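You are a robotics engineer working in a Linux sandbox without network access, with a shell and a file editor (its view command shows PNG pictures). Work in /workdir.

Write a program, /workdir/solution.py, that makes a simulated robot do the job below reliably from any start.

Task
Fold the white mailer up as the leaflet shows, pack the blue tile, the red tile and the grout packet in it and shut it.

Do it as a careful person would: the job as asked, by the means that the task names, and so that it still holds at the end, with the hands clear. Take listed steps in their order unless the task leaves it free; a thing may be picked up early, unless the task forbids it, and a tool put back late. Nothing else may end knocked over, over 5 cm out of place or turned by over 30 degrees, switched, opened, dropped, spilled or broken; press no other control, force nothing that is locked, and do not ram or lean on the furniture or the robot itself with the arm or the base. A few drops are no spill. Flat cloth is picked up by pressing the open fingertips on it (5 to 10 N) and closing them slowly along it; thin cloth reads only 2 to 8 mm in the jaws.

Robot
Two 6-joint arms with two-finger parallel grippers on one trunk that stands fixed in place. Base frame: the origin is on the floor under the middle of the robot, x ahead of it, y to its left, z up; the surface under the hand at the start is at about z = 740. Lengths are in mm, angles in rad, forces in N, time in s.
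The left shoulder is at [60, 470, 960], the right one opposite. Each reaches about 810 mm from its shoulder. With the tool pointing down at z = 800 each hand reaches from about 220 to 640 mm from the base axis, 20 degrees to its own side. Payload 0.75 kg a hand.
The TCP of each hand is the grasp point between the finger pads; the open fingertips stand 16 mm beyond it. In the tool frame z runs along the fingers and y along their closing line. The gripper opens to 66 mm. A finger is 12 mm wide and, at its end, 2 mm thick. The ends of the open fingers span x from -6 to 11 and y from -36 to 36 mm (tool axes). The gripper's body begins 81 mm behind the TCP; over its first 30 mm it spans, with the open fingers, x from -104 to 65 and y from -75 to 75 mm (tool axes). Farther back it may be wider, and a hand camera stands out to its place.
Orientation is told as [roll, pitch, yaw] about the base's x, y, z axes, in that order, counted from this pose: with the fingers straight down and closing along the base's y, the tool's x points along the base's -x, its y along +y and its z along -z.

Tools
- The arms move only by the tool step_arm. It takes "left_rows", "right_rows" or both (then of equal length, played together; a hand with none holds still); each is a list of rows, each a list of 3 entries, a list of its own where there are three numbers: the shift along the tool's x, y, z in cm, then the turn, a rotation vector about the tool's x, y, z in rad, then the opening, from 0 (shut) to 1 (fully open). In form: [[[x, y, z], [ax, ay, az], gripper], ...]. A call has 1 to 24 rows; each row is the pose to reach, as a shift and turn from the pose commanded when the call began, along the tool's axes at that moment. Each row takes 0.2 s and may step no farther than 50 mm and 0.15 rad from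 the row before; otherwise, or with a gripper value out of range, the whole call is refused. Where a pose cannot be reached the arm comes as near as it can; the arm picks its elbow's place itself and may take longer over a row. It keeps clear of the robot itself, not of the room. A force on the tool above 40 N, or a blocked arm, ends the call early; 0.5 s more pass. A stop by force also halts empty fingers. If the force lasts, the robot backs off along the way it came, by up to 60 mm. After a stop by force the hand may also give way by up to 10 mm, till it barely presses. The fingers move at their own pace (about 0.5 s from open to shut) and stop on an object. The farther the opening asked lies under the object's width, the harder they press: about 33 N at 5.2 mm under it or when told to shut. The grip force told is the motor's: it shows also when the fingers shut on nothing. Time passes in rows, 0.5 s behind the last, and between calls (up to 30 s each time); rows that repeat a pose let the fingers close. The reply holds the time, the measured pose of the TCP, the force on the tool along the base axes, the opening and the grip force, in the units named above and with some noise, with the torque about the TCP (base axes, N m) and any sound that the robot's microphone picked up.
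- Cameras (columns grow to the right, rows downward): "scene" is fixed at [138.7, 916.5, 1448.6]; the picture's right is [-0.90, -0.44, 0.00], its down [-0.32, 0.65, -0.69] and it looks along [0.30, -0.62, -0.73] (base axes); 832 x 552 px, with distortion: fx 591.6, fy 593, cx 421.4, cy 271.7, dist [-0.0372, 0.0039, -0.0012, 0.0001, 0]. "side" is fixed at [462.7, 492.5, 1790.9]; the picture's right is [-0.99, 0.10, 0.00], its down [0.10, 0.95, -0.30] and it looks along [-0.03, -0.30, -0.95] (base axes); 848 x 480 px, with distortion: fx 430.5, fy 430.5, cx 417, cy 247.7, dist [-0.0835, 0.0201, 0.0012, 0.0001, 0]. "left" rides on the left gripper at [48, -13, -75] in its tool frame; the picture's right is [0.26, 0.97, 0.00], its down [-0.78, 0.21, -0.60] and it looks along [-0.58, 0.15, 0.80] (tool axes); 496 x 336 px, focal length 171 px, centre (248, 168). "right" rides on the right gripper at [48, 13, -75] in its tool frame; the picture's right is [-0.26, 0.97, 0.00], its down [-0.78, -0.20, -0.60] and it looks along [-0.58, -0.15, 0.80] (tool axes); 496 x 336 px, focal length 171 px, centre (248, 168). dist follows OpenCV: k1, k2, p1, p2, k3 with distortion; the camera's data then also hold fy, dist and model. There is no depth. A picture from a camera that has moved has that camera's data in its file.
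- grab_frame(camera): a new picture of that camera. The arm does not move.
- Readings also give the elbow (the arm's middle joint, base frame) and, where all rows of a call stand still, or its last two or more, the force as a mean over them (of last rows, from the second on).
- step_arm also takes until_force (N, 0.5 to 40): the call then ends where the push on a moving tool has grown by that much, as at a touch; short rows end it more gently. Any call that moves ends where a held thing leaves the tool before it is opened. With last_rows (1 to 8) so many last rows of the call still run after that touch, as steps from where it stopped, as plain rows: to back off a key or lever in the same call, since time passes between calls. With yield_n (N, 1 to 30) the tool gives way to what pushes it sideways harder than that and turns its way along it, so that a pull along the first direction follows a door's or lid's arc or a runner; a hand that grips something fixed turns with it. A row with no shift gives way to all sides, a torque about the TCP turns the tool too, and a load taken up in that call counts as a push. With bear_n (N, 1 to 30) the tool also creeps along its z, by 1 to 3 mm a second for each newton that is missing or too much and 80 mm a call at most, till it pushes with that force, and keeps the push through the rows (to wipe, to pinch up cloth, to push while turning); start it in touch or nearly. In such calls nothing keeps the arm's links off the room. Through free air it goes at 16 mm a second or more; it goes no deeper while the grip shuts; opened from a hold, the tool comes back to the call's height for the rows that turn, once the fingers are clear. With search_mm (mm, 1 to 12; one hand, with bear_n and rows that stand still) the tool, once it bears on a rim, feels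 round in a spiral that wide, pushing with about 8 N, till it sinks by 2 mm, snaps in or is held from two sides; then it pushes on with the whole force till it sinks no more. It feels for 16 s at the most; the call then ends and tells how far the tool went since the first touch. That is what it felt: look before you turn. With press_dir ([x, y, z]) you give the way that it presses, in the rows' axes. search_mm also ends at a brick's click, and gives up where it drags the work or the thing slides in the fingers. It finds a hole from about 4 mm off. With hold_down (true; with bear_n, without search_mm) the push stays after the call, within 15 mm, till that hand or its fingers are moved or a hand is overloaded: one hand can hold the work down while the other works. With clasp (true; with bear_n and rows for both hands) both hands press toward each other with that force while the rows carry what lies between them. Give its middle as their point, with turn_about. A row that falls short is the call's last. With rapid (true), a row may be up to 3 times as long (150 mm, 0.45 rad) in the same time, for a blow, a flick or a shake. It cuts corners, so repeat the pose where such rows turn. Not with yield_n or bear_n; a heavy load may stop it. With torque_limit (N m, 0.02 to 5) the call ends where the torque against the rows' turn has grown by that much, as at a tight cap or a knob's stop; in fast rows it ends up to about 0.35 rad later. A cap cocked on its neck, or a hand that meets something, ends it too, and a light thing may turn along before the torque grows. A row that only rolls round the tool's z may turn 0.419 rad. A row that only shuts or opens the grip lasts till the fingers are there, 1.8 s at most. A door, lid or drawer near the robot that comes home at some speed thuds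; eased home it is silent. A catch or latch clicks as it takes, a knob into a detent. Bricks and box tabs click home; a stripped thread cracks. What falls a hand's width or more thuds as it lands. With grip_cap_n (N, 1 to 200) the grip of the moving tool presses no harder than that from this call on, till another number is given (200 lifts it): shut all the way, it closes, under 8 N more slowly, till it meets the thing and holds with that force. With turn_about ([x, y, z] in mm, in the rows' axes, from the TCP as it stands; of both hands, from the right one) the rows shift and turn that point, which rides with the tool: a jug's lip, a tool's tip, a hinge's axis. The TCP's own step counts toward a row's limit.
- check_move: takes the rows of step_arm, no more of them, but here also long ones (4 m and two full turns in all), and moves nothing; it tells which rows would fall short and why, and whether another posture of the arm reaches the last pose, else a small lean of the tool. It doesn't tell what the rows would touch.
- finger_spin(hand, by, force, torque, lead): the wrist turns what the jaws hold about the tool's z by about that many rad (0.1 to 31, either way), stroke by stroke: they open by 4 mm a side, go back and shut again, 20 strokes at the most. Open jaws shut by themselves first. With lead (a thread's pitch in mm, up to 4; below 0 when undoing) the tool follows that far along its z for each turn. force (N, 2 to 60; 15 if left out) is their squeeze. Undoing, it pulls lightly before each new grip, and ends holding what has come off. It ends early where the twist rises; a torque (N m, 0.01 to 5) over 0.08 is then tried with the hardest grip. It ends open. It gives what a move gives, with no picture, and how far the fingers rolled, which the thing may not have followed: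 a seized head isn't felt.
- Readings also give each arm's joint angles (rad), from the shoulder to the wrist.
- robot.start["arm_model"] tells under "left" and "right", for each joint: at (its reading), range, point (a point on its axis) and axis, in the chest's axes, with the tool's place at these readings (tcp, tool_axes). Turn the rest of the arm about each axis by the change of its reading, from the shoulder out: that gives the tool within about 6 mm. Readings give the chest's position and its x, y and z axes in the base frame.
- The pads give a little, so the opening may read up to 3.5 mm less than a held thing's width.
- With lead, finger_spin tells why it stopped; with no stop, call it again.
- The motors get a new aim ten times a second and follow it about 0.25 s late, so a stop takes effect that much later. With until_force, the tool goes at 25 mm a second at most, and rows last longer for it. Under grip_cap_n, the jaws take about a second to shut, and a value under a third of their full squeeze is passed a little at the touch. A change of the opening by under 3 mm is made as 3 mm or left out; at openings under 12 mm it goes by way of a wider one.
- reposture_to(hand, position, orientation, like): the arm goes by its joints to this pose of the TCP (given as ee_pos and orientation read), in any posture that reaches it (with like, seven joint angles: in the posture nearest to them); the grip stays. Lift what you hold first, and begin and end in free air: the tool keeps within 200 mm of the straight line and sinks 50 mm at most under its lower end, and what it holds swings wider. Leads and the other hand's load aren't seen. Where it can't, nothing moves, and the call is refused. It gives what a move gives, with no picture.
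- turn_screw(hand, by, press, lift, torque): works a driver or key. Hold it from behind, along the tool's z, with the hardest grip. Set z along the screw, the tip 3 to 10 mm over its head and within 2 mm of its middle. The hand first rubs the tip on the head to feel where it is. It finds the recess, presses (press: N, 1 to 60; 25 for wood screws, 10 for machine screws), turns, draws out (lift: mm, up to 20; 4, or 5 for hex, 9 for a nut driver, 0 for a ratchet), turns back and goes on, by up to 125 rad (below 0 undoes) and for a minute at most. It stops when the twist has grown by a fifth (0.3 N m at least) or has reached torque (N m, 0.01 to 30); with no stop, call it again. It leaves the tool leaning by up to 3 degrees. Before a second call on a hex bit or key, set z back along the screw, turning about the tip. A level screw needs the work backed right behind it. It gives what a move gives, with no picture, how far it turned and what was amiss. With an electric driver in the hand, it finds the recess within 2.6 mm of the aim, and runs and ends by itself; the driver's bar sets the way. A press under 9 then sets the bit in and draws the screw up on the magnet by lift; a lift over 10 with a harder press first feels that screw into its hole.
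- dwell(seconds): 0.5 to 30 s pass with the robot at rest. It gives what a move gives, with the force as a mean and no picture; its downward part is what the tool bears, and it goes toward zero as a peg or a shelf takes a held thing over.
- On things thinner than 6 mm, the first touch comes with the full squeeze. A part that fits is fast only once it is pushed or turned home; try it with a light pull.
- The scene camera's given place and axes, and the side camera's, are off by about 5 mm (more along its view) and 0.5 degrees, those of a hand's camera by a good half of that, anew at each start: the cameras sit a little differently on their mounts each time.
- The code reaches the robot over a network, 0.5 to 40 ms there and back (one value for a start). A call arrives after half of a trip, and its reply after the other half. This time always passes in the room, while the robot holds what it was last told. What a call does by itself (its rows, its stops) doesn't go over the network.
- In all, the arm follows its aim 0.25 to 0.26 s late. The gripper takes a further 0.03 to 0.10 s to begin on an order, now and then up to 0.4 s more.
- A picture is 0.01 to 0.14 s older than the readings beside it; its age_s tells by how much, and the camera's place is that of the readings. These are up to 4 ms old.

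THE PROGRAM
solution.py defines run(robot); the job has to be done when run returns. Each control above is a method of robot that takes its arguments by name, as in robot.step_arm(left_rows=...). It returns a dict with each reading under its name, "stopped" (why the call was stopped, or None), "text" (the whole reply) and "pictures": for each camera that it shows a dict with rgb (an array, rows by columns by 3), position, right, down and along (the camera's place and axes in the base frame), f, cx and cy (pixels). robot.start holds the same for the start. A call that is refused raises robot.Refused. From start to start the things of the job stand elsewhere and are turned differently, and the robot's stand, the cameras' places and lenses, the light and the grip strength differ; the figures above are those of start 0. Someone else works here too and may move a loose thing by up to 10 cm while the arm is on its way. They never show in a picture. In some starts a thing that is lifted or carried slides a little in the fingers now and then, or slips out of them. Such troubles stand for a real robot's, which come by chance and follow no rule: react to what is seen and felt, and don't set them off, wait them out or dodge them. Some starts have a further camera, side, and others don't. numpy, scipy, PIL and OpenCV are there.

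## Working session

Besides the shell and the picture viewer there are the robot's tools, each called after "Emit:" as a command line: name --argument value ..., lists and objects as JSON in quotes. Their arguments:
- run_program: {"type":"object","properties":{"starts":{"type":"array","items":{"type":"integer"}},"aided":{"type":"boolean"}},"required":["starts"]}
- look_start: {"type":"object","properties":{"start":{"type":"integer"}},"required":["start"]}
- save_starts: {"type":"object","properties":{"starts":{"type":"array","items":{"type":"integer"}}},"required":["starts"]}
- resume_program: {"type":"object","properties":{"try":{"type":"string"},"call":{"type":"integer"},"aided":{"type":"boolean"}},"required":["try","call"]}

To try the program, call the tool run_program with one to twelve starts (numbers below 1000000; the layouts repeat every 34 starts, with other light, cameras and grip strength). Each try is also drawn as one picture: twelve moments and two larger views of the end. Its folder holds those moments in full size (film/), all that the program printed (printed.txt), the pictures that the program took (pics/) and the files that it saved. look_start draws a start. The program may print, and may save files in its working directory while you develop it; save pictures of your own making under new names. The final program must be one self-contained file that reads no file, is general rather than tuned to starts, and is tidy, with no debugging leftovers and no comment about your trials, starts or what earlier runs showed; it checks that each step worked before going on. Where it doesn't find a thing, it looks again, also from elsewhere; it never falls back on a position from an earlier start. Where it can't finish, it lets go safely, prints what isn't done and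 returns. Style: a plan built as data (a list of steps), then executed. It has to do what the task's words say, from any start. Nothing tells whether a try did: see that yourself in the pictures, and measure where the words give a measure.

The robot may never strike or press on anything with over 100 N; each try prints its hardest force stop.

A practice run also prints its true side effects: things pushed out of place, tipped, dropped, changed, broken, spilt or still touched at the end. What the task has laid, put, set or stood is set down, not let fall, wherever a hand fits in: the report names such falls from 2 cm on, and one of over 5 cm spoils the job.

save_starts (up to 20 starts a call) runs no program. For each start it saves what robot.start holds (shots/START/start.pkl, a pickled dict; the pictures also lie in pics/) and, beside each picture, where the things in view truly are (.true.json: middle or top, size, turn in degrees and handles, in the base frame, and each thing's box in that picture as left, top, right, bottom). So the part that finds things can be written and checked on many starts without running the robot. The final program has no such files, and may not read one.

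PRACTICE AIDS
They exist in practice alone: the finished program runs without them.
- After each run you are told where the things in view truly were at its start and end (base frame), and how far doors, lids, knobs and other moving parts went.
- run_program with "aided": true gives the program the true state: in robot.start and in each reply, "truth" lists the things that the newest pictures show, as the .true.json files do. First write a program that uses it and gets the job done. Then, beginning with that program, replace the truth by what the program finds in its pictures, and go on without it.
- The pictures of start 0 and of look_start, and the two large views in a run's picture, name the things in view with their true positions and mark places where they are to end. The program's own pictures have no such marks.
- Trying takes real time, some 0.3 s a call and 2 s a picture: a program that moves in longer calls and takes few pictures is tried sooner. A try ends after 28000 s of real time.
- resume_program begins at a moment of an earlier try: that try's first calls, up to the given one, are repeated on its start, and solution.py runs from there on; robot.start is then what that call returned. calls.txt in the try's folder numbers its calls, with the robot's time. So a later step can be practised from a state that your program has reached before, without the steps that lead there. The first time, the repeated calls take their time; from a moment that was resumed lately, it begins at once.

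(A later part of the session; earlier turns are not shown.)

```bash
cd /workdir/dev; cat parts/a_core.py | head -520
```

```text
"""Folds a roll-end mailer from its flat blank, packs it and shuts it."""

import re
from collections import Counter, namedtuple
from contextlib import suppress
from functools import partial
from itertools import product

import cv2
import numpy as np
from scipy.spatial import cKDTree
from scipy.spatial.transform import Rotation

DEG = np.pi / 180
TABLE = 740.0

# ---------------------------------------------------------------- geometry


def turn(vector):
    return cv2.Rodrigues(np.array(vector, float))[0]


def turn_of(rotation):
    return Rotation.from_matrix(rotation).as_rotvec()


def about_y(angle):
    return turn([0, angle, 0])


def about_z(angle):
    return turn([0, 0, angle])


def pose(rotation=None, position=(0, 0, 0)):
    frame = np.eye(4)
    if rotation is not None:
        frame[:3, :3] = rotation
    frame[:3, 3] = position
    return frame


def inverse(frame):
    return pose(frame[:3, :3].T, -frame[:3, :3].T @ frame[:3, 3])


def place(frame, points):
    return np.asarray(points, float) @ frame[:3, :3].T + frame[:3, 3]


def nudge(twist, centre):
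    """The motion that turns about a centre by twist[3:] and shifts it by twist[:3]."""
    rotation = turn(twist[3:])
    return pose(rotation, np.add(twist[:3], centre) - rotation @ centre)


def unit(vectors):
    vectors = np.asarray(vectors, float)
    return vectors / np.maximum(np.linalg.norm(vectors, axis=-1, keepdims=True), 1e-9)


def wrapped(angles):
    return (angles + np.pi) % (2 * np.pi) - np.pi


def dot(a, b):
    return (a * b).sum(-1)


def angle_between(a, b):
    return np.arccos(np.clip((np.sum(a[:3, :3] * b[:3, :3]) - 1) / 2, -1, 1))


def box_distance(points, centres, halves):
    """The least distance of some points from some boxes, below zero if one lies inside."""
    outside = np.abs(points[:, None] - centres) - halves
    return (np.linalg.norm(np.maximum(outside, 0), axis=2) + np.minimum(outside.max(2), 0)).min(initial=60)


def blend(a, b, share, point):
    """A pose between two others, with one point of the tool on a straight line."""
    rotation = a[:3, :3] @ turn(share * turn_of(a[:3, :3].T @ b[:3, :3]))
    return pose(rotation, (1 - share) * place(a, point) + share * place(b, point) - rotation @ point)


# -------------------------------------------------------------------- arms

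DOWN = np.diag([-1.0, 1.0, -1.0])
TIP = np.array([3.0, 0.0, 16.0])
OPEN = 66.0
OTHER = {"left": "right", "right": "left"}
UPPER_ARM, ELBOW_SET, FOREARM, HAND = 305.85, 0.19595, 300.0, 199.74
LOWER = np.array([-3.054, -1.815, 0.035, -3.054, -1.832, -3.054])
UPPER = np.array([3.054, 1.221, 3.106, 3.054, 2.199, 3.054])
STRAIGHT = 0.12
STIFFNESS = np.array([80.0, 265.0, 227.0, 78.0, 37.0, 10.4])
# Spread of an arm's errors: its foot, its joints' zeros, their give, the tool's seat.
ARM_SPREAD = np.r_[[4] * 3, [0.5 * DEG] * 3, np.array([0.7, 0.7, 1, 2.5, 2.5, 2.5]) * DEG,
                   [0.2] * 6, [0.7] * 3, [0.7 * DEG] * 3]
# Cuts through a finger: z, least x, greatest x and the outer face's y.
FINGER = [(16, -1.8, 7.8, 2.3), (-10, -11.6, 13, 13.6), (-34, -20.6, 17.5, 23), (-44, -24.3, 24, 26),
          (-50, -25, 26, 27.2), (-56, -23.5, 24, 27.2), (-59, -19.6, 18.6, 27.2), (-81, -19.6, 18.6, 27.2)]
FINGER_EDGES = [((-2.92, 0.32, 12.95), (-24.67, 6.47, -45)), ((8.21, 3.44, 13.92), (13.04, 13.79, -10)),
                ((0.1, 0, 16), (5.9, 0, 16)), ((-19.48, 8, -61), (-19.48, 8, -72))]


# Boxes that hold the rest of the hand: centre and half size.
BODY = np.array([((-8, 0, -96), (32, 80, 17)), ((-8, 0, -160), (36, 42, 55)), ((-75, 0, -115), (40, 26, 30)),
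                 ((42, 0, -84), (26, 28, 16))], float)
CUBE = np.array([(x, y, z) for x in (-1, 1) for y in (-1, 1) for z in (-1, 1)])
STAND_FRONT, STAND_TOP, FOOT = 175.0, 840.0, 103.0


def hand_boxes(opening):
    """Centres and half sizes of boxes that hold the hand and its finger on the +y side."""
    levels = np.array([16, 10, 2, -8, -20, -34, -50, -81])
    z, least, most, outer = np.array(FINGER[4::-1]).T
    low = np.c_[np.interp(levels[1:], z, least), np.full(7, opening / 2), levels[1:]]
    high = np.c_[np.interp(levels[1:], z, most), opening / 2 + np.interp(levels[1:], z, outer), levels[:-1]]
    return np.r_[(low + high) / 2, BODY[:, 0]], np.r_[(high - low) / 2, BODY[:, 1]]


def finger_cuts(opening, side):
    return [np.array([(x, side * (opening / 2 + y), z) for x in (least, most)
                      for y in (0.106 * (16 - max(z, -60)), outer)]) for z, least, most, outer in FINGER]


class Arm:
    """Kinematics of one arm, and a model of how its soft joints fall short."""

    def __init__(self, name, start):
        self.name = name
        self.shoulder = np.round(start["chest position"]) + start["arm_model"][name]["point"][1]
        self.read(start)
        self.mount = inverse(self.forward(self.q)) @ camera_pose(start["pictures"][name])
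        self.aim = self.q.copy()
        self.command = self.forward(self.q)
        self.heading = np.zeros(6)
        self.trim = np.zeros(6)
        self.opening = self.width
        self.load = None

    def read(self, reply):
        rotation = Rotation.from_euler("xyz", reply[self.name + "_orientation"]).as_matrix() @ DOWN
        self.reading = [float(angle) for angle in reply[self.name + "_joint angles"]]
        joints = np.delete(self.reading, 2)
        joints[[0, 3, 5]] *= SIDES[self.name]
        self.q = self.solve(pose(rotation, reply[self.name + "_ee_pos"]), joints)
        self.width = reply[self.name + "_gripper_width"]

    def links(self, q):
        """The tool's pose, and a point on and the direction of each joint's axis."""
        waist = about_z(q[0])
        elbow = self.shoulder + waist @ about_y(q[1] + ELBOW_SET)[:, 2] * UPPER_ARM
        forearm = waist @ about_y(q[1] + q[2])
        wrist = elbow + forearm[:, 2] * FOREARM
        rolled = forearm @ about_z(q[3])
        tool = rolled @ about_y(q[4]) @ about_z(q[5])
        return (pose(tool, wrist + tool[:, 2] * HAND),
                np.array([self.shoulder, self.shoulder, elbow, wrist, wrist, wrist]),
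                np.array([waist[:, 2], waist[:, 1], waist[:, 1], forearm[:, 2], rolled[:, 1], tool[:, 2]]))

    def forward(self, q):
        return self.links(q)[0]

    def solve(self, tool, near):
        """Joint angles for a pose, with the wrist turned the way nearest to the given angles."""
        x, y, z = place(tool, [0, 0, -HAND]) - self.shoulder
        reach = np.clip(np.sqrt(x * x + y * y + z * z), 20, UPPER_ARM + FOREARM - 1e-3)
        lift = np.arccos((UPPER_ARM ** 2 + reach ** 2 - FOREARM ** 2) / (2 * UPPER_ARM * reach))
        bend = np.arccos((reach ** 2 - UPPER_ARM ** 2 - FOREARM ** 2) / (2 * UPPER_ARM * FOREARM))
        arm = [np.arctan2(y, x), np.arctan2(np.hypot(x, y), z) - lift - ELBOW_SET, bend + ELBOW_SET]
        w = (about_z(arm[0]) @ about_y(arm[1] + arm[2])).T @ tool[:3, :3]
        options = [np.array(arm + [np.arctan2(s * w[1, 2], s * w[0, 2]), s * np.arccos(np.clip(w[2, 2], -1, 1)),
                                   np.arctan2(s * w[2, 1], -s * w[2, 0])]) for s in (1, -1)]
        return near + min((wrapped(q - near) for q in options), key=lambda change: np.abs(change).sum())

    def jacobian(self, q, point=TIP):
        tool, points, axes = self.links(q)
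        return np.vstack([np.cross(axes, place(tool, point) - points).T, axes.T])

    def droop(self, q):
        """How far the arm's weight would turn each joint against its stiffness."""
        tool, points, axes = self.links(q)
        torque = np.zeros(6)
        for mass, centre, joints in ((0.79, 0.25 * points[1] + 0.75 * points[2], 2),
                                     (0.73, 0.38 * points[2] + 0.62 * points[3], 3),
                                     (0.71, place(tool, [-10, 0, -90]), 6)):
            lever = centre - points
            torque[:joints] += 9.81e-3 * mass * (axes[:, 1] * lever[:, 0] - axes[:, 0] * lever[:, 1])[:joints]
        return torque / STIFFNESS

    def shortfall(self, q, heading):
        """Command minus reading, for joints that last moved the given ways."""
        droop = self.droop(q)
        friction = np.array([0.0008, 0.001 + 0.48 * abs(droop[1]), 0.0065, 0.0025, 0.0025, 0.002])
        return heading * friction - droop * [0, 0.75, 0.5, 0.68, 0.2, 0.6]

    def true_pose(self, q, errors):
        tool = self.forward(q + errors[6:12] + errors[12:18] * self.droop(q))
        return nudge(errors[:6], self.shoulder) @ tool @ nudge(errors[18:], TIP)

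    def error_jacobian(self, q):
        """How each of the arm's errors shifts and turns the fingertips."""
        tool = self.forward(q)
        joints = self.jacobian(q)
        foot = np.eye(6)
        foot[:3, 3:] = np.cross(np.eye(3), place(tool, TIP) - self.shoulder).T
        return np.hstack([foot, joints, joints * self.droop(q), np.kron(np.eye(2), tool[:3, :3])])

    def joints_for(self, tool, errors, near):
        q = self.solve(inverse(nudge(errors[:6], self.shoulder)) @ tool @ inverse(nudge(errors[18:], TIP)), near)
        return q - errors[6:12] - errors[12:18] * self.droop(q)

    def follow(self, tool, errors, last):
        """Rows of joint angles on to a nearby pose; a nearly straight wrist leans off rather than spin the forearm."""
        q = self.joints_for(tool, errors, last)
        spin = q[3] - last[3] if min(abs(q[4]), abs(q[4] + errors[10])) > STRAIGHT else 0.0
        if 0 < abs(spin) < 0.15:
            return [q]
        start, rows, weights = self.true_pose(last, errors), [last], np.array([1, 1, 1, 10, 10, 10])
        for share in np.linspace(0, 1, int(abs(spin) / 0.15) + 2)[1:]:
            goal, q = blend(start, tool, share, TIP), np.r_[rows[-1][:3], last[3] + share * spin, rows[-1][4:]]
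            for _ in range(3):
                here = self.true_pose(q, errors)
                miss = np.r_[place(goal, TIP) - place(here, TIP), turn_of(goal[:3, :3] @ here[:3, :3].T)]
                q += np.linalg.lstsq(self.jacobian(q) * np.outer(weights, [1, 1, 1, 0, 1, 1]), miss * weights, None)[0]
            rows.append(q)
        return rows[1:]


# ---------------------------------------------------------------- pictures


def camera_pose(picture):
    u, _, v = np.linalg.svd(np.c_[picture["right"], picture["down"], picture["along"]])
    return pose(u @ v, picture["position"])


def project(picture, camera, points):
    local = (np.asarray(points, float) - camera[:3, 3]) @ camera[:3, :3]
    depth = np.maximum(local[..., 2], 1e-3)
    x, y = local[..., 0] / depth, local[..., 1] / depth
    if "dist" in picture:
        k1, k2, p1, p2, k3 = picture["dist"]
        r = np.minimum(x * x + y * y, 2.5)
        x, y = x * k + 2 * p1 * x * y + p2 * (r + 2 * x * x), y * k + p1 * (r + 2 * y * y) + 2 * p2 * x * y
    pixels = np.stack([picture["cx"] + picture["f"] * x, picture["cy"] + picture.get("fy", picture["f"]) * y], -1)
    return np.clip(pixels - 0.5, -2e4, 2e4)


def in_frame(picture, pixels, margin=3):
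    size = np.array(picture["rgb"].shape[1::-1])
    return ((pixels > margin) & (pixels < size - 1 - margin)).all(-1)


def lookup(image, pixels):
    pixels = pixels.astype(np.float32)
    return cv2.remap(image, pixels[..., 0], pixels[..., 1], cv2.INTER_LINEAR, borderMode=cv2.BORDER_REPLICATE)


def hull_mask(picture, camera, solids, grow):
    """The pixels that a set of convex solids cover."""
    mask = np.zeros(picture["rgb"].shape[:2], np.uint8)
    for corners in solids:
        if ((corners - camera[:3, 3]) @ camera[:3, 2]).min() > 1:
            cv2.fillConvexPoly(mask, cv2.convexHull(project(picture, camera, corners).round().astype(np.int32)), 1)
    return cv2.dilate(mask, cv2.getStructuringElement(cv2.MORPH_ELLIPSE, (2 * grow + 1,) * 2)) > 0


FALLING, STEP, GROOVE = range(3)


def edge_strength(grey, pixels, normals, kinds, reach):
    """Offsets along each normal, and how much the picture there looks like that kind of edge."""
    offsets = np.arange(-reach - 2, reach + 2.01, 0.5)
    along = normals[:, None, ::-1] * [-1.5, 1.5]
    across = pixels[:, None] + offsets[:, None] * normals[:, None]
    profile = sum(lookup(grey, across + k * along) for k in (-1, 0, 1)) / 600
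    fall = profile[:, 2:-6] - profile[:, 6:-2]
    groove = np.minimum(profile[:, :-8], profile[:, 8:]) - profile[:, 4:-4]
    return offsets[4:-4], np.choose(kinds[:, None], [fall, np.abs(fall), groove])


def edge_candidates(grey, pixels, normals, kinds, reach):
    """For each point the offsets of the three likeliest edges, and their weights."""
    offsets, strength = edge_strength(grey, pixels, normals, kinds, reach)
    before, here, after = strength[:, :-2], strength[:, 1:-1], strength[:, 2:]
    peak = (here >= before) & (here > after)
    fine = 0.25 * (before - after) / np.minimum(before - 2 * here + after, -1e-6)
    least = np.where(kinds == FALLING, 0.05, 0.02)[:, None]
    weight = peak * np.clip((here - least) / (2.5 * least), 0, 1) * np.where(kinds == FALLING, 1, 0.6)[:, None]
    best = np.argsort(-weight - 1e-3 * here, 1)[:, :3]
    return np.take_along_axis(offsets[1:-1] + fine * peak, best, 1), np.take_along_axis(weight, best, 1)


def robust_step(jacobian, offsets, weights, information, pull, reach):
    """One round of fitting to edge candidates under a Gaussian prior."""
    step = np.zeros(len(pull))
    rows = np.arange(len(offsets))
    for scale in np.geomspace(0.8 * reach, max(reach / 5, 0.8), 6):
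        miss = offsets - (jacobian @ step)[:, None]
        fit = weights / (1 + (miss / scale) ** 2) ** 2
        best = fit.argmax(1)
        weight = fit[rows, best] / (1.5 * scale) ** 2
        normal = jacobian.T @ (jacobian * weight[:, None]) + information
        step = np.linalg.solve(normal, jacobian.T @ (weight * offsets[rows, best]) + pull)
    return step, normal, (np.abs(miss[rows, best]) < 1.3) & (weights[rows, best] > 0)


def seat_camera(mount, pictures, opening):
    """Where a hand's camera truly sits, from the fingers' edges in its pictures."""
    picture = pictures[0]
    grey = np.mean([p["rgb"].mean(2) for p in pictures], 0).astype(np.float32)
    ends = np.array([(np.add(edge, [0, opening / 2, 0]) * [1, side, 1]) for edge in FINGER_EDGES for side in (1, -1)])
    points = np.concatenate([np.linspace(a, b, 12) for a, b in ends])
    tangents = np.repeat(unit(ends[:, 1] - ends[:, 0]), 12, 0)
    information = np.diag(1 / np.r_[[4.0] * 3, [0.5 * DEG] * 3] ** 2)

    def edges(camera):
        pixels = project(picture, camera, points)
        return pixels, unit(project(picture, camera, points + tangents) - pixels)[:, ::-1] * [1, -1]

    def refine(twist):
        for reach in (12, 8, 6, 4, 3, 2):
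            camera = nudge(twist, mount[:3, 3]) @ mount
            pixels, normals = edges(camera)
            offsets, weights = edge_candidates(grey, pixels, normals, np.full(len(points), STEP), reach)
            slope = np.stack([dot(project(picture, camera, points + 0.1 * e) - pixels, normals) * 10
                              for e in np.eye(3)], 1)
            step, _, good = robust_step(-np.c_[slope, np.cross(points - camera[:3, 3], slope)], offsets,
                                        weights * in_frame(picture, pixels)[:, None], information,
                                        -information @ twist, reach)
            twist = twist + step
        strength = edge_strength(grey, pixels, normals, np.full(len(points), STEP), 0.5)[1].max(1)
        return (good * np.minimum(strength, 0.2)).sum(), twist

    guesses = [np.array([x, y, z, 0, 0, 0.0]) for x in (-3, 0, 3) for y in (-3, 0, 3) for z in (-3, 0, 3)]
    return nudge(max(map(refine, guesses), key=lambda fit: fit[0])[1], mount[:3, 3]) @ mount


# ------------------------------------------------------------------ mailer
# The mailer's frame: u along the floor to the right, v towards the lid, w up from the table.

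CARD = 1.6
HALF_LENGTH, HALF_WIDTH, HEIGHT = 95.75, 61.0, 68.0
EAR_HINGE, WING_HINGE, LID_LENGTH = 93.4, 87.5, 119.2
SIDES = {"right": 1, "left": -1}
ENDS = {"front": -1, "back": 1}


def cut_blank():
    """Each panel's parent, a point on its crease, the crease's direction and its outline."""
    def mirrored(outline, u, v=1):
        return [(u * a, v * b) for a, b in outline]

    def whole(half):
        return half + mirrored(half, -1)[::-1]

    panels = {
        "floor": (None, None, None, whole([(95.75, -61), (95.75, 61)])),
        "front": ("floor", (0, -61), (-1, 0), whole([(93.4, -61), (93.4, -129), (10.5, -129), (8.5, -122.8),
                                                     (3.5, -119)])),
        "back": ("floor", (0, 61), (1, 0), whole([(93.4, 61), (93.4, 129)])),
        "lid": ("back", (0, 129), (1, 0), whole([(87.5, 129), (87.5, 248.2)])),
        "tuck": ("lid", (0, 248.2), (1, 0), whole([(83.7, 248.2), (83.7, 289), (80.8, 300), (72.5, 308.8),
                                                   (61, 312)]))}
    outer = [(95.75, -61.7), (163.8, -61.7), (163.8, 61.7), (95.75, 61.7)]
    rim = [(163.8, -59.3), (168.7, -59.2), (168.7, 59.2), (163.8, 59.3)]
    inner = [(168.7, -59.2), (235, -55.8), (235, -44.5), (236.6, -43), (236.6, -22), (235, -20.5)]
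    inner += mirrored(inner, 1, -1)[::-1]
    wing = [(87.5, 131.5), (96, 131.8), (107, 135.5), (116, 141.5), (126, 150.5), (138, 166.5), (147.6, 182),
            (147.6, 223), (87.5, 244.3)]
    ear = [(93.4, 63), (147, 63.3), (150.6, 68), (150.6, 111.7), (125, 125.3), (93.4, 127.5)]
    for side, s in SIDES.items():
        for name, parent, outline in (("outer", "floor", outer), ("rim", side + " outer", rim),
                                      ("inner", side + " rim", inner), ("wing", "lid", wing),
                                      ("front ear", "front", mirrored(ear, 1, -1)), ("back ear", "back", ear)):
            panels[f"{side} {name}"] = (parent, (s * outline[0][0], 0), (0, -s), mirrored(outline, s))
    return panels


PANELS = cut_blank()
NAMES = list(PANELS)
CREASES = NAMES[1:]


def lineage(name):
    return [] if name == "floor" else [name] + lineage(PANELS[name][0])


CARRIED_BY = np.array([[crease in lineage(name) for crease in CREASES] for name in NAMES])


def draw_blank():
    chart = np.zeros((1000, 1000), np.uint8)
    for index, name in enumerate(NAMES):
        cv2.fillPoly(chart, [np.round(np.add(PANELS[name][3], [250, 150]) * 32).astype(np.int32)], index + 1, shift=4)
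    return chart.astype(np.int8) - 1


CHART = draw_blank()


def panel_at(points):
    """Which panel lies at these points of the flat blank (-1 for none)."""
    cells = np.clip(np.round((points + [250, 150]) * 2), 0, 999).astype(int)
    return CHART[cells[..., 1], cells[..., 0]]


CUT, FOLD, SLOT, SLOT_END = range(4)


def mark_blank():
    """Points along the blank's edges: their panel, place, tangent, outward direction and sort."""
    marks = []
    for index, name in enumerate(NAMES):
        outline = np.array(PANELS[name][3], float)
        sense = np.sign(cv2.contourArea(outline.astype(np.float32), True))
        for a, b in zip(outline, np.roll(outline, -1, 0)):
            count = int(np.linalg.norm(b - a) / 4.95)
            tangent = unit(b - a)
            outward = sense * tangent[::-1] * [1, -1]
            for k in range(count):
                point = a + (k + 0.5) / count * (b - a)
                beyond = panel_at(point + 2.2 * outward)
                neighbour = NAMES[beyond] if beyond >= 0 else ""
                if not neighbour or PANELS[neighbour][0] != name:
                    marks.append((index, *point, 0, *tangent, 0, *outward, 0,
                                  FOLD if neighbour == PANELS[name][0] else CUT))
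    for u in (-91.2, 91.2):
        for s in (-1, 1):
            marks += [(0, u, s * v, 0, 0, 1, 0, 1, 0, 0, SLOT) for v in (23, 28, 33, 38, 42)]
            marks += [(0, u, s * v, 0, 1, 0, 0, 0, s * k, 0, SLOT_END) for v, k in ((19.7, 1), (45, -1))]
    marks = np.array(marks)
    return marks[:, 0].astype(int), marks[:, 1:4], marks[:, 4:7], marks[:, 7:10], marks[:, 10].astype(int)


MARK_PANEL, MARK_POINT, MARK_TANGENT, MARK_OUTWARD, MARK_SORT = mark_blank()


def unfold(base, angles):
    """Each panel's frame (which carries the flat blank's coordinates) for crease angles in degrees."""
    frames = {"floor": base @ pose(None, [0, 0, CARD / 2])}
    for name in CREASES:
        parent, pivot, axis, _ = PANELS[name]
        angle = angles.get(name, 0) * DEG
        frames[name] = frames[parent] @ nudge([0, 0, 0, axis[0] * angle, axis[1] * angle, 0], [*pivot, 0])
    return frames


def dot_blank():
    """Points spread over the flat blank, and their panels."""
    grid = np.mgrid[-240:241:15, -135:316:15].reshape(2, -1).T
    grid = grid[panel_at(grid) >= 0]
    return np.r_[MARK_POINT[::2, :2], grid], np.r_[MARK_PANEL[::2], panel_at(grid)]


DOT_POINT, DOT_PANEL = dot_blank()


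def card_cloud(panels, without=()):
    """Points spread over the mailer, but for some of its panels."""
    keep = np.array([name not in without for name in NAMES])[DOT_PANEL]
    frames = np.array([panels[name] for name in NAMES])[DOT_PANEL[keep]]
    return np.einsum("nij,nj->ni", frames[:, :3, :2], DOT_POINT[keep]) + frames[:, :3, 3]


def cast(frames, eye, targets):
    """Where the rays from the eye meet each panel, as a share of the way to their targets."""
    origin = np.einsum("pji,pj->pi", frames[:, :3, :3], eye - frames[:, :3, 3])[:, None]
    rays = (targets - eye) @ frames[:, :3, :3]
    share = -origin[..., 2] / np.where(np.abs(rays[..., 2]) < 1e-9, 1e-9, rays[..., 2])
    hit = panel_at(origin[..., :2] + share[..., None] * rays[..., :2]) == np.arange(len(frames))[:, None]
    return np.where(hit & (share > 0), share, np.inf)


def visible_marks(view, camera, panels):
    """The marks that a view shows: index, place, pixel, normal in the picture, kind of edge and weight."""
    picture, eye = view.picture, camera[:3, 3]
    frames = np.array([panels[name] for name in NAMES])
    axes = frames[MARK_PANEL, :3, :3]
    points, tangents, outward = (np.einsum("nij,nj->ni", axes, v) for v in (MARK_POINT, MARK_TANGENT, MARK_OUTWARD))
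    points = points + frames[MARK_PANEL, :3, 3]
    distance = np.linalg.norm(points - eye, axis=1)
    rays = (points - eye) / distance[:, None]
    points -= CARD / 2 * axes[:, :, 2] * np.sign(dot(axes[:, :, 2], rays))[:, None]
    aside = np.cross(tangents, rays)
    pixels = project(picture, camera, points)
    index = np.nonzero((rays @ camera[:3, 2] > 0.35) & in_frame(picture, pixels) & (dot(aside, aside) > 0.06))[0]
    index = index[~view.hidden[pixels[index, 1].round().astype(int), pixels[index, 0].round().astype(int)]]
    points, pixels, distance, sort = points[index], pixels[index], distance[index], MARK_SORT[index]
    aside = unit(aside[index]) * np.where(dot(aside, outward)[index] < 0, -1, 1)[:, None]
    keep = np.ones(len(index), bool)
    for k in (-1, 0, 1):
        shares = cast(frames, eye, points + k * aside * np.maximum(2.5 * distance / picture["f"], 2.5)[:, None])
        shares[MARK_PANEL[index], np.arange(len(index))] = np.inf
        behind = (shares.min(0) - 1) * distance
        keep &= behind > (-9 if k else -2.5)
    backdrop = np.abs(dot(frames[shares.argmin(0), :3, 2], axes[index, :, 2]))
    flatness = np.array([0] + [panels[name][:3, 2] @ panels[PANELS[name][0]][:3, 2] for name in CREASES])
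    on_card = (sort == CUT) & np.isfinite(behind)
    keep &= ~(on_card & (behind < 12) & (backdrop > 0.9)) & ~((sort == FOLD) & (flatness[MARK_PANEL[index]] > 0.85))
    kinds = np.where(sort == SLOT, GROOVE, np.where(on_card | (sort == FOLD), STEP, FALLING))
    along = project(picture, camera, points + tangents[index]) - pixels
    normals = unit(along)[:, ::-1] * [1, -1]
    normals *= np.sign(dot(project(picture, camera, points + aside) - pixels, normals))[:, None]
    weights = np.minimum(1.25 * np.linalg.norm(along, axis=1), 1)
    return tuple(a[keep] for a in (index, points, pixels, normals, kinds, weights))


class View:
    """A picture, with the joint angles of the arm that took it and what the robot hides in it."""

    def __init__(self, name, picture, q):
        self.name, self.picture, self.q = name, picture, q
        self.camera = self.hidden = None
        self.grey = cv2.GaussianBlur(picture["rgb"][:, :, 1:].mean(2).astype(np.float32), (0, 0), 0.6)
```

```bash
cd /workdir/dev; sed -n 520,1012p parts/a_core.py
```

```text
        self.grey = cv2.GaussianBlur(picture["rgb"][:, :, 1:].mean(2).astype(np.float32), (0, 0), 0.6)


class Belief:
    """A Gaussian estimate of the mailer's place and creases, and of the arms' and cameras' errors."""

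    PARTS = {"left": slice(22, 46), "right": slice(46, 70), "scene": slice(70, 76), "side": slice(76, 82)}
    DRIFT = np.r_[2.5, 2.5, 0.4, np.multiply([0.2, 0.2, 0.8] + [0.1 if "rim" in name else 1 for name in CREASES], DEG)]

    def __init__(self, arms):
        self.arms = arms
        self.mean = np.zeros(82)
        self.mean[2] = TABLE
        fixed_camera = np.r_[[6] * 3, [0.6 * DEG] * 3]
        self.cov = np.diag(np.r_[[0.02] * 3, [1e-4] * 19, ARM_SPREAD, ARM_SPREAD, fixed_camera, fixed_camera] ** 2)
        self.seen = self.matched = np.zeros(len(NAMES))

    def base(self, mean=None):
        x = self.mean if mean is None else mean
        return pose(turn([x[3], x[4], 0]) @ about_z(x[5]), x[:3])

    def angles(self, mean=None):
        return dict(zip(CREASES, (self.mean if mean is None else mean)[6:22] / DEG))

    def panels(self, mean=None):
        return unfold(self.base(mean), self.angles(mean))

    def errors(self, hand):
        return self.mean[self.PARTS[hand]]

    def reset(self, index, value, spread):
        if value is not None:
            self.mean[index] = value
        self.cov[index, :] = self.cov[:, index] = 0
        self.cov[index, index] = spread ** 2

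    def expect(self, crease, angle=None, spread=5.0):
        self.reset(6 + CREASES.index(crease), None if angle is None else angle * DEG, spread * DEG)

    def expect_at(self, x, y, yaw, spread):
        for k, value, scale in ((0, x, 1), (1, y, 1), (5, yaw, DEG / 3)):
            self.reset(k, value, scale * spread)

    def camera(self, view, mean=None, wobble=np.zeros(6)):
        """A view's true camera pose, and the point that its errors turn about."""
        errors = (self.mean if mean is None else mean)[self.PARTS[view.name]]
        if view.q is None:
            centre = view.picture["position"]
            return nudge(errors + wobble, centre) @ camera_pose(view.picture), centre
        arm = self.arms[view.name]
        tool = arm.true_pose(view.q, errors)
        return nudge(wobble, place(tool, TIP)) @ tool @ arm.mount, place(tool, TIP)

    def fit(self, views, reaches=(10, 7, 5, 3.5, 2.5, 2.5), learn=False, guess=None):
        """Updates the estimate from the mailer's edges in some views; with learn, the errors too."""
        free = np.r_[np.arange(82 if learn else 22), 82 + np.arange(6 * len(views))]
        prior = np.r_[self.mean, np.zeros(6 * len(views))]
        cov = np.diag(np.r_[np.zeros(82), np.tile([0.4] * 3 + [0.15 * DEG] * 3, len(views))] ** 2)
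        cov[:82, :82] = self.cov
        information = np.linalg.inv(cov[np.ix_(free, free)])
        x = prior.copy()
        if guess is not None:
            x[:len(guess)] = guess
        for reach in reaches:
            panels = self.panels(x)
            pivots = np.array([place(panels[name], [*PANELS[name][1], 0]) for name in CREASES])
            axes = np.array([panels[name][:3, :2] @ PANELS[name][2] for name in CREASES])
            found = []
            for k, view in enumerate(views):
                own = slice(82 + 6 * k, 88 + 6 * k)
                camera, centre = self.camera(view, x, x[own])
                index, points, pixels, normals, kinds, density = visible_marks(view, camera, panels)
                if not len(index):
                    continue
                offsets, weights = edge_candidates(view.grey, pixels, normals, kinds, reach)
                slope = np.stack([dot(project(view.picture, camera, points + 0.1 * e) - pixels, normals) * 10
                                  for e in np.eye(3)], 1)
                jacobian = np.zeros((len(index), len(x)))
                jacobian[:, :6] = np.c_[slope, np.cross(points - x[:3], slope)]
                jacobian[:, 6:22] = (np.cross(points, slope) @ axes.T - slope @ np.cross(axes, pivots).T) \
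                    * CARRIED_BY[MARK_PANEL[index]]
                jacobian[:, own] = -np.c_[slope, np.cross(points - centre, slope)]
                jacobian[:, self.PARTS[view.name]] = jacobian[:, own] @ (
                    np.eye(6) if view.q is None else self.arms[view.name].error_jacobian(view.q))
                found.append((jacobian[:, free], offsets, weights * density[:, None], MARK_PANEL[index]))
            if not found:
                self.seen = self.matched = np.zeros(len(NAMES))
                return 0.0
            jacobian, offsets, weights, owners = map(np.concatenate, zip(*found))
            step, normal, good = robust_step(jacobian, offsets, weights, information,
                                             information @ (prior - x)[free], reach)
            x[free] += step
        count = 82 if learn else 22
        self.mean = x[:82]
        self.cov[:count, :] = self.cov[:, :count] = 0
        self.cov[:count, :count] = np.linalg.inv(normal)[:count, :count]
        self.seen = np.bincount(owners, minlength=len(NAMES))
        self.matched = np.bincount(owners[good], minlength=len(NAMES))
        return good.mean()

    def support(self, views, mean, reach):
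        """How well the views' edges bear out an estimate."""
        panels, total = self.panels(mean), 0.0
        for view in views:
            index, _, pixels, normals, kinds, density = visible_marks(view, self.camera(view, mean)[0], panels)
            if len(index):
                offsets, weights = edge_candidates(view.grey, pixels, normals, kinds, 1.5 * reach)
                hits = (weights * np.exp(-0.5 * (offsets / reach) ** 2)).max(1)
                total += (hits - np.where(kinds == FALLING, 0.4, 0.15)) @ density
        return total

    def search(self, views, indices, shifts, reach, reluctance=0.0):
        """The estimate with some entries shifted in that one of many ways that the views bear out best."""
        trials = np.tile(self.mean, (len(shifts), 1))
        trials[:, indices] += shifts
        return max(trials, key=lambda mean: self.support(views, mean, reach)
                   - reluctance * min(np.abs(mean - self.mean).max() / 0.3, 1))

    def observe(self, views, creases):
        """Brings the estimate up to date, trying some creases at all angles; tells whether it fits the views."""
        self.cov[np.diag_indices(22)] += self.DRIFT ** 2
        self.fit(views)
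        for crease in creases:
            k = [6 + CREASES.index(name) for name in sorted({crease, crease.replace("inner", "rim")})]
            angles = np.arange(-60 if crease == "lid" else 0, 150 if "ear" in crease else 112, 3 / len(k)) * DEG
            found = self.search(views, k, np.r_[np.zeros((1, len(k))), angles[:, None] - self.mean[k]], 2, 4)
            for index in k:
                self.reset(index, found[index], 3 * DEG / len(k))
        if creases:
            self.fit(views, (5, 3.5, 2.5))
        return self.matched.sum() > 0.55 * max(self.seen.sum(), 20)

    def relocate(self, views, radius):
        """Looks for the mailer all round the place where it was."""
        for size, count, reach in ((20, radius // 20, 6), (7, 2, 3)):
            cells = np.mgrid[(slice(-count, count + 1),) * 3].reshape(3, -1).T
            shifts = cells[np.linalg.norm(cells, axis=1) < count + 0.5] * size * [1, 1, DEG / 3.5]
            self.expect_at(*self.search(views, [0, 1, 5], shifts, reach)[[0, 1, 5]], 40)


# ------------------------------------------------------ things on the table

SIZES = {"blue tile": (100, 50, 16), "red tile": (100, 50, 16), "grout packet": (70, 45, 18), "board": (140, 260, 9)}
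BERTHS = {"blue tile": (-31, 3, CARD), "red tile": (31, 3, CARD), "grout packet": (0, 3, CARD + 16)}
GOODS = list(BERTHS)
CELL = 4.0
GRID = np.mgrid[100:960:CELL, -440:760:CELL].transpose(1, 2, 0)


def block(name, count=2):
    """A lattice of points through a thing, in its own frame, whose origin is the middle of its underside."""
    return (np.mgrid[:count, :count, :2].reshape(3, -1).T / [count - 1, count - 1, 1] - [0.5, 0.5, 0]) * SIZES[name]


def overhead(view, height):
    """A view's picture laid out on the grid at a height over the table, and which cells it shows."""
    points = np.dstack([GRID, np.full(GRID.shape[:2], TABLE + height)])
    pixels = project(view.picture, view.camera, points)
    shown = (in_frame(view.picture, pixels) & (lookup(view.hidden.astype(np.uint8), pixels) == 0)
             & (unit(points - view.camera[:3, 3]) @ view.camera[:3, 2] > 0.5) & (GRID[..., 0] > STAND_FRONT + 25))
    return lookup(view.picture["rgb"], pixels).astype(np.float32), shown


def paleness(view):
    """For each cell of the grid, 1 where a view shows white, -1 where it shows the table, 0 where it shows nothing."""
    rgb, shown = overhead(view, CARD)
    level = np.log(rgb[..., 2] + 10)
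    return shown * np.clip(4 * (level - np.percentile(level[shown] if shown.any() else 0, 35)) - 1.6, -1, 1)


def match_blank(pale):
    """The x, y and yaw at which the flat blank best fits a map of paleness."""
    cells, best = np.mgrid[-85:86, -85:86].transpose(1, 2, 0) * CELL, (-np.inf,)
    for yaw in np.arange(-180, 180, 3) * DEG:
        shape = (panel_at(cells @ about_z(yaw)[:2, :2]) >= 0).astype(np.float32)
        ring = cv2.dilate(shape, np.ones((9, 9))) - shape
        match = cv2.filter2D(pale.astype(np.float32), -1, shape / shape.sum() - ring / ring.sum(),
                             borderType=cv2.BORDER_CONSTANT) * (GRID[..., 0] < 600)
        best = max(best, (match.max(), *GRID.reshape(-1, 2)[match.argmax()], yaw))
    return best[1:]


def tint(rgb, name):
    """Above zero where a picture has the colour of a thing, or white."""
    level = np.log(cv2.GaussianBlur(rgb.astype(np.float32), (0, 0), 0.8) + 10)
    red, blue = level[..., 0] - level[..., 1], level[..., 2] - level[..., 1]
    return np.minimum(*{"blue tile": (blue - red - 0.22, -red), "red tile": (red + blue / 2 - 0.33, 0.05 - blue),
                        "grout packet": (blue - 0.1, red - 0.02),
                        "white": (0.22 - abs(red) - abs(blue), level[..., 1] - 4.6)}[name])


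def spot_thing(name, views):
    """The x and y at which some views show most of a thing's colour, if they show it."""
    votes = sum(shown * (tint(rgb, name) > 0) for rgb, shown in (overhead(view, 20) for view in views))
    votes = cv2.GaussianBlur(votes.astype(np.float32), (0, 0), 4) * (GRID[..., 0] < 760)
    return GRID.reshape(-1, 2)[votes.argmax()] if votes.max() > (0.35 if "tile" in name else 0.12) else None


def fit_thing(name, views, frame):
    """The frame near a given one in which a thing's outline best covers its colours, and what share of it shows."""
    scores = []
    for view in views:
        own, white = (np.clip(tint(view.picture["rgb"], colour) / 0.08 + 0.5, 0, 1) for colour in (name, "white"))
        scores.append(~view.hidden * (np.maximum(2 * own, 1.3 * white) - 1))

    def patches(frame):
        for view, score in zip(views, scores):
            pixels = project(view.picture, view.camera, place(frame, block(name)))
            x, y, width, height = cv2.boundingRect(np.clip(pixels, 0, np.subtract(score.shape[::-1], 2)).astype(int))
            outline = cv2.convexHull(((pixels - [x, y]) * 16).round().astype(np.int32))
            mask = cv2.fillConvexPoly(np.zeros((height + 1, width + 1), np.uint8), outline, 255, cv2.LINE_AA, 4)
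            yield mask * score[y:y + height + 1, x:x + width + 1], cv2.contourArea(outline) / 256

    def cover(frame):
        return sum(patch.sum() for patch, _ in patches(frame))

    def climb(frame):
        for size in np.repeat([8, 4, 2, 1, 0.5], 4):
            frame = max((frame @ pose(about_z(spin / 40), [x, y, 0])
                         for x, y, spin in size * np.r_[np.zeros((1, 3)), np.eye(3), -np.eye(3)]), key=cover)
        return frame

    frame = max((climb(frame @ pose(about_z(yaw * DEG))) for yaw in (0, -60, 60)), key=cover)
    return frame, max((patch > 0).sum() / max(area, 1) for patch, area in patches(frame))


# ------------------------------------------------------------------- robot


class Failure(Exception):
    """A step could not be done."""


class NoRoom(Failure):
    """A hand cannot get to where it is wanted."""


class Slip(Failure):
    """What a hand held has left its fingers."""


class Rig:
    """The robot, moved by where its fingertips truly are."""

    def __init__(self, robot):
        self.robot = robot
        self.arms = {name: Arm(name, robot.start) for name in ("left", "right")}
        self.fixed = [name for name in ("scene", "side") if name in robot.start["pictures"]]
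        self.belief = Belief(self.arms)
        self.heard = ""
        for hand in self.arms:
            self.anchor(hand)

    def order(self, control, **arguments):
        try:
            reply = control(**arguments)
        except self.robot.Refused as refusal:
            raise Failure(str(refusal)) from refusal
        for arm in self.arms.values():
            arm.read(reply)
        return reply

    def tool(self, hand):
        return self.arms[hand].true_pose(self.arms[hand].q, self.belief.errors(hand))

    def aimed(self, hand):
        return self.arms[hand].true_pose(self.arms[hand].aim, self.belief.errors(hand))

    def anchor(self, hand, command=None):
        """Commands an absolute pose (else one just above the present), so that the command is known exactly."""
        arm = self.arms[hand]
        if command is None:
            command = pose(None, [0, 0, 6]) @ arm.forward(arm.q)
            arm.aim = arm.solve(command, arm.q)
        arm.command = command
        self.order(self.robot.reposture_to, hand=hand, position=command[:3, 3].tolist(), like=arm.reading,
                   orientation=Rotation.from_matrix(command[:3, :3] @ DOWN).as_euler("xyz").tolist())

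    def solids(self, hand):
        """Convex solids that hold the hand and its arm."""
        arm, tool = self.arms[hand], self.tool(hand)
        parts = []
        for side in (1, -1):
            cuts = finger_cuts(arm.width, side)
            parts += [place(tool, np.r_[a, b]) for a, b in zip(cuts, cuts[1:])]
        body = [place(tool, CUBE * half + centre) for centre, half in BODY]
        joints = arm.links(arm.q)[1]
        joints[0, 2] = STAND_TOP
        return parts, body + [np.r_[CUBE * 38 + a, CUBE * 38 + b] for a, b in zip(joints[:3], joints[1:4])]

    def cloud(self, hand):
        """Points spread over a hand and its arm."""
        fingers, body = self.solids(hand)
        shares = np.linspace(0, 1, 5)[:, None, None, None]
        return np.unique(np.concatenate(fingers + [(shares * c + (1 - shares) * c[:, None]).reshape(-1, 3)
                                                   for c in body]).round(), axis=0)

    def gap(self, hand, q, opening, points):
        """The least distance of an arm from some points, from the table and from the robot's stand."""
        if (q < LOWER).any() or (q > UPPER).any():
            return -np.inf
        arm = self.arms[hand]
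        tool = arm.true_pose(q, self.belief.errors(hand))
        centres, halves = hand_boxes(opening)
        corners = centres[:, None] + CUBE * halves[:, None]
        corners = place(tool, np.concatenate([corners, corners * [1, -1, 1]], 1))
        elbow, wrist = arm.links(q)[1][2:4]
        hull = np.r_[corners.reshape(-1, 3), np.linspace(elbow, wrist, 9) - [30, 0, 30]]
        gaps = [corners[-len(BODY):, :, 2].min() + 8 - TABLE, corners[..., 2].min() + 20 - TABLE,
                np.maximum(hull[:, 0] - STAND_FRONT, hull[:, 2] - STAND_TOP).min(),
                np.maximum(np.hypot(*(hull - arm.shoulder).T[:2]) - FOOT, hull[:, 2] - arm.shoulder[2] - 10).min()]
        share = np.clip((points - elbow) @ (wrist - elbow) / FOREARM ** 2, 0, 1)[:, None]
        gaps.append(np.linalg.norm(points - elbow - share * (wrist - elbow), axis=1).min(initial=np.inf) - 40)
        if arm.load is not None:
            frame, size = arm.load
            gaps.append(box_distance(place(inverse(tool @ frame), points), [0, 0, size[2] / 2], np.divide(size, 2)))
        local = place(inverse(tool), points)
        local[:, 1] = np.abs(local[:, 1])
        local = local[(np.abs(local - [-25, 0, -100]) < [150, 140, 175]).all(1)]
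        return min(*gaps, box_distance(local, centres, halves))

    def view(self, name, load=True):
        """A new picture, in which the robot and (unless told otherwise) what it carries are marked as hiding."""
        picture = self.robot.grab_frame(camera=name)["pictures"][name]
        view = View(name, picture, self.arms[name].q.copy() if name in self.arms else None)
        view.camera = self.belief.camera(view)[0]
        solids = [CUBE * [25, 100, 30] + [STAND_FRONT - 35, y, STAND_TOP - 40] for y in range(-300, 701, 200)]
        for hand, arm in self.arms.items():
            fingers, body = self.solids(hand)
            solids += fingers if hand == name else fingers + body
            if load and arm.load is not None:
                solids.append(place(self.tool(hand) @ arm.load[0], (CUBE + [0, 0, 1]) / 2 * arm.load[1]))
        view.hidden = hull_mask(picture, view.camera, solids, 5)
        return view

    def line(self, hand, targets, speed=30.0, point=TIP):
        """Rows of joint angles and opening that lead straight through (pose, opening) targets."""
        arm, errors = self.arms[hand], self.belief.errors(hand)
        rows, start, q, opening = [], self.aimed(hand), arm.aim, arm.opening
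        for target, wanted in targets:
            opening = opening if wanted is None else wanted
            count = max(np.linalg.norm(place(target, point) - place(start, point)) / speed,
                        angle_between(start, target) / min(0.13, speed / 60), 0.5)
            for share in np.linspace(0, 1, int(np.ceil(count)) + 1)[1:]:
                for q in arm.follow(blend(start, target, share, point), errors, q):
                    rows.append((q, opening))
            start = target
        return rows

    def play(self, plans, push=None, carrying=False, **options):
        """Runs rows of joint angles, commanding past them by what the joints will fall short."""
        length = max(map(len, plans.values()))
        self.heard = ""
        commands = {hand: [] for hand in plans}
        last = {hand: self.arms[hand].solve(self.arms[hand].command, self.arms[hand].aim) for hand in plans}
        for k in range(length):
            goals, pieces = {}, 1
            for hand, rows in plans.items():
                arm = self.arms[hand]
                q, arm.opening = rows[min(k, len(rows) - 1)]
                if (q < LOWER).any() or (q > UPPER).any():
                    raise Failure(f"the {hand} arm cannot reach that far")
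                arm.heading = np.clip(arm.heading + (q - arm.aim) / 0.001, -1, 1)
                arm.trim *= np.exp(-np.abs(q - arm.aim) / 0.1)
                arm.aim = q
                goals[hand] = q + arm.shortfall(q, arm.heading) + arm.trim
                if push and hand in push:
                    goals[hand] = goals[hand] + 1e-3 * np.asarray(push[hand]) @ arm.jacobian(q)[:3] / STIFFNESS
                step = inverse(arm.forward(last[hand])) @ arm.forward(goals[hand])
                pieces = max(pieces, np.linalg.norm(step[:3, 3]) / 45, np.linalg.norm(turn_of(step[:3, :3])) / 0.14,
                             np.abs(goals[hand] - last[hand]).max() / 0.2)
            for hand, goal in goals.items():
                arm = self.arms[hand]
                commands[hand] += [(arm.forward(q), arm.opening)
                                   for q in np.linspace(last[hand], goal, int(np.ceil(pieces)) + 1)[1:]]
            last = goals
        while any(commands.values()):
            self.send(commands, carrying, options)
        for arm in map(self.arms.get, plans):
            arm.aim = arm.solve(arm.forward(arm.aim), arm.q)

    def send(self, commands, carrying, options):
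        """Makes one call of the commands that are left, and strikes off those that were done."""
        rows, done = {}, 24
        for hand, queue in commands.items():
            arm = self.arms[hand]
            steps = [(inverse(arm.command) @ command, opening) for command, opening in queue[:done]]
            rows[hand + "_rows"] = [[(step[:3, 3] / 10).tolist(), turn_of(step[:3, :3]).tolist(),
                                     float(np.clip(opening / OPEN, 0, 1))] for step, opening in steps]
        reply = self.order(self.robot.step_arm, **rows, **options)
        self.heard += reply["text"]
        reason = reply["stopped"] or ("out of reach" if "out of reach" in reply["text"] else "")
        slipped = re.search(r"row (\d+).*left the tool", reason)
        done = int(slipped[1]) if slipped else done
        for hand, queue in commands.items():
            self.arms[hand].command = queue[:done][-1][0]
            del queue[:done - bool(slipped)]
        if reason:
            harmless = slipped and not carrying and all(self.arms[hand].load is None for hand in commands)
            for hand in sorted(self.arms, key=commands.__contains__):
                self.anchor(hand, self.arms[hand].command if harmless or hand not in commands else None)
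            if not harmless:
                raise (Slip if slipped else Failure)(reason)

    def move(self, hand, targets, opening=None, speed=30.0, point=TIP, rest=0, push=None, **options):
        if isinstance(targets, np.ndarray):
            targets = [targets]
        rows = self.line(hand, [t if isinstance(t, tuple) else (t, opening) for t in targets], speed, point)
        self.play({hand: rows + rows[-1:] * rest}, None if push is None else {hand: push}, **options)

    def posture(self, hand, path):
        """Joint angles at some poses and how easily the arm gets through them, with the wrist turned the better way."""
        arm, errors = self.arms[hand], self.belief.errors(hand)
        spare = min(UPPER_ARM + FOREARM - np.linalg.norm(place(tool, [0, 0, -HAND]) - arm.shoulder - errors[:3])
                    for tool in path)
        first = arm.solve(path[0], arm.aim)
        ways = wrapped(np.array([first, first * [1, 1, 1, 1, -1, 1] + [0, 0, 0, np.pi, 0, np.pi]]))
        for q in sorted(ways, key=lambda q: abs(q[3]) > 2.1) if spare > 2 else ():
            rows, stops, off = [wrapped(arm.joints_for(path[0], errors, q))], [0], 0.0
            for a, b in zip(path, path[1:]):
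                count = int(max(angle_between(a, b) / 0.1, np.linalg.norm(a[:3, 3] - b[:3, 3]) / 15)) + 1
                for share in np.linspace(0, 1, count + 1)[1:]:
                    tool = blend(a, b, share, TIP)
                    rows += arm.follow(tool, errors, rows[-1])
                    if abs(rows[-1][4]) < 2 * STRAIGHT:
                        off = max(off, angle_between(tool, arm.true_pose(rows[-1], errors)))
                stops.append(len(rows) - 1)
            rows = np.array(rows)
            if ((rows > LOWER + 0.06) & (rows < UPPER - 0.06)).all() and abs(rows[0, 4]) > STRAIGHT:
                return rows[stops], min(spare, max(24 - 3 * off / DEG - 4 * np.ptp(rows[:, 3]), 0.5 - off))
        return None, -np.inf

    def routes(self, hand, target, goal):
        """Ways to a pose as rows of joint angles, from the most direct to the highest."""
        arm, errors = self.arms[hand], self.belief.errors(hand)

        def rise(frame, q, height, back, aside):
            rows, drift = [q], -back * frame[:2, 2] + [0, -aside * SIDES[hand]]
            for lift in np.arange(20, height - place(frame, TIP)[2] + 20, 20):
                higher = pose(None, [*(min(lift, 100) * drift), lift]) @ frame
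                wrist = place(higher, [0, 0, -HAND]) - arm.shoulder
                spare = np.sqrt(max((UPPER_ARM + FOREARM - 15) ** 2 - wrist[2] ** 2, 0)) - np.hypot(*wrist[:2])
                higher[:2, 3] += unit(wrist[:2]) * min(spare, 0)
                rows += arm.follow(higher, errors, rows[-1])
            return rows

        for height, drift in product(TABLE + np.array([0, 80, 130, 180, 230, 290, 350]), ((0, 0), (1.5, 0), (0, 1))):
            up, down = rise(self.aimed(hand), arm.aim, height, *drift), rise(target, goal, height, *drift)[::-1]
            count = int(np.abs((down[0] - up[-1]) * [1.6, 1.6, 1.3, 1, 1, 1]).max() / 0.1) + 1
            yield up[1:] + list(np.linspace(up[-1], down[0], count + 1)[1:]) + down[1:]

    def travel(self, hand, target, opening=None, points=np.zeros((0, 3)), rest=0, then=()):
        """Takes a hand to a pose, clear of some points and of the other arm, and ready for further poses."""
        arm = self.arms[hand]
        opening = arm.opening if opening is None else opening
        points = np.r_[points, self.cloud(OTHER[hand])]
        posture = self.posture(hand, [target, *then])[0]
        if posture is None:
            raise NoRoom(f"the {hand} arm cannot reach that far")
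        ends = [(q, self.gap(hand, q, opening, points)) for q in (arm.aim, posture[0])]
        if ends[1][1] < 0:
            raise NoRoom(f"the {hand} hand has no room there")
        for width, leeway, rows in ((*margins, rows) for margins in ((18, 2), (10, 4), (3, 6))
                                    for rows in self.routes(hand, target, posture[0])):
            if all(self.gap(hand, q, opening, points) >= min([width] + [gap - leeway + 20 * np.abs(q - end).max()
                                                                        for end, gap in ends]) for q in rows):
                return self.play({hand: [(q, opening) for q in rows + rows[-1:] * rest]})
        raise NoRoom(f"the {hand} hand finds no clear way")

    def grip(self, hand, opening, **options):
        self.play({hand: [(self.arms[hand].aim, opening)]}, **options)

    def miss(self, hand, point=TIP):
        return place(self.aimed(hand), point) - place(self.tool(hand), point)

    def settle(self, hand, tolerance=0.8, tries=3):
        """Trims the command, in free air, until the fingertips are where they were aimed."""
        arm = self.arms[hand]
        for _ in range(tries):
            if np.linalg.norm(self.miss(hand)) < tolerance:
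                return
            error = arm.aim - arm.q
            arm.heading = np.where(np.abs(error) > 0.0015, np.sign(error), arm.heading)
            arm.trim += 0.8 * error
            self.grip(hand, arm.opening)


def hand_pose(base, position, pointing, closing, point=TIP):
    """The tool's pose from where a point of it lies, where it points and its y axis, all in a frame."""
    z = unit(pointing)
    y = unit(closing - z * np.dot(closing, z))
    rotation = np.c_[np.cross(y, z), y, z]
    return base @ pose(rotation, position - rotation @ point)
```

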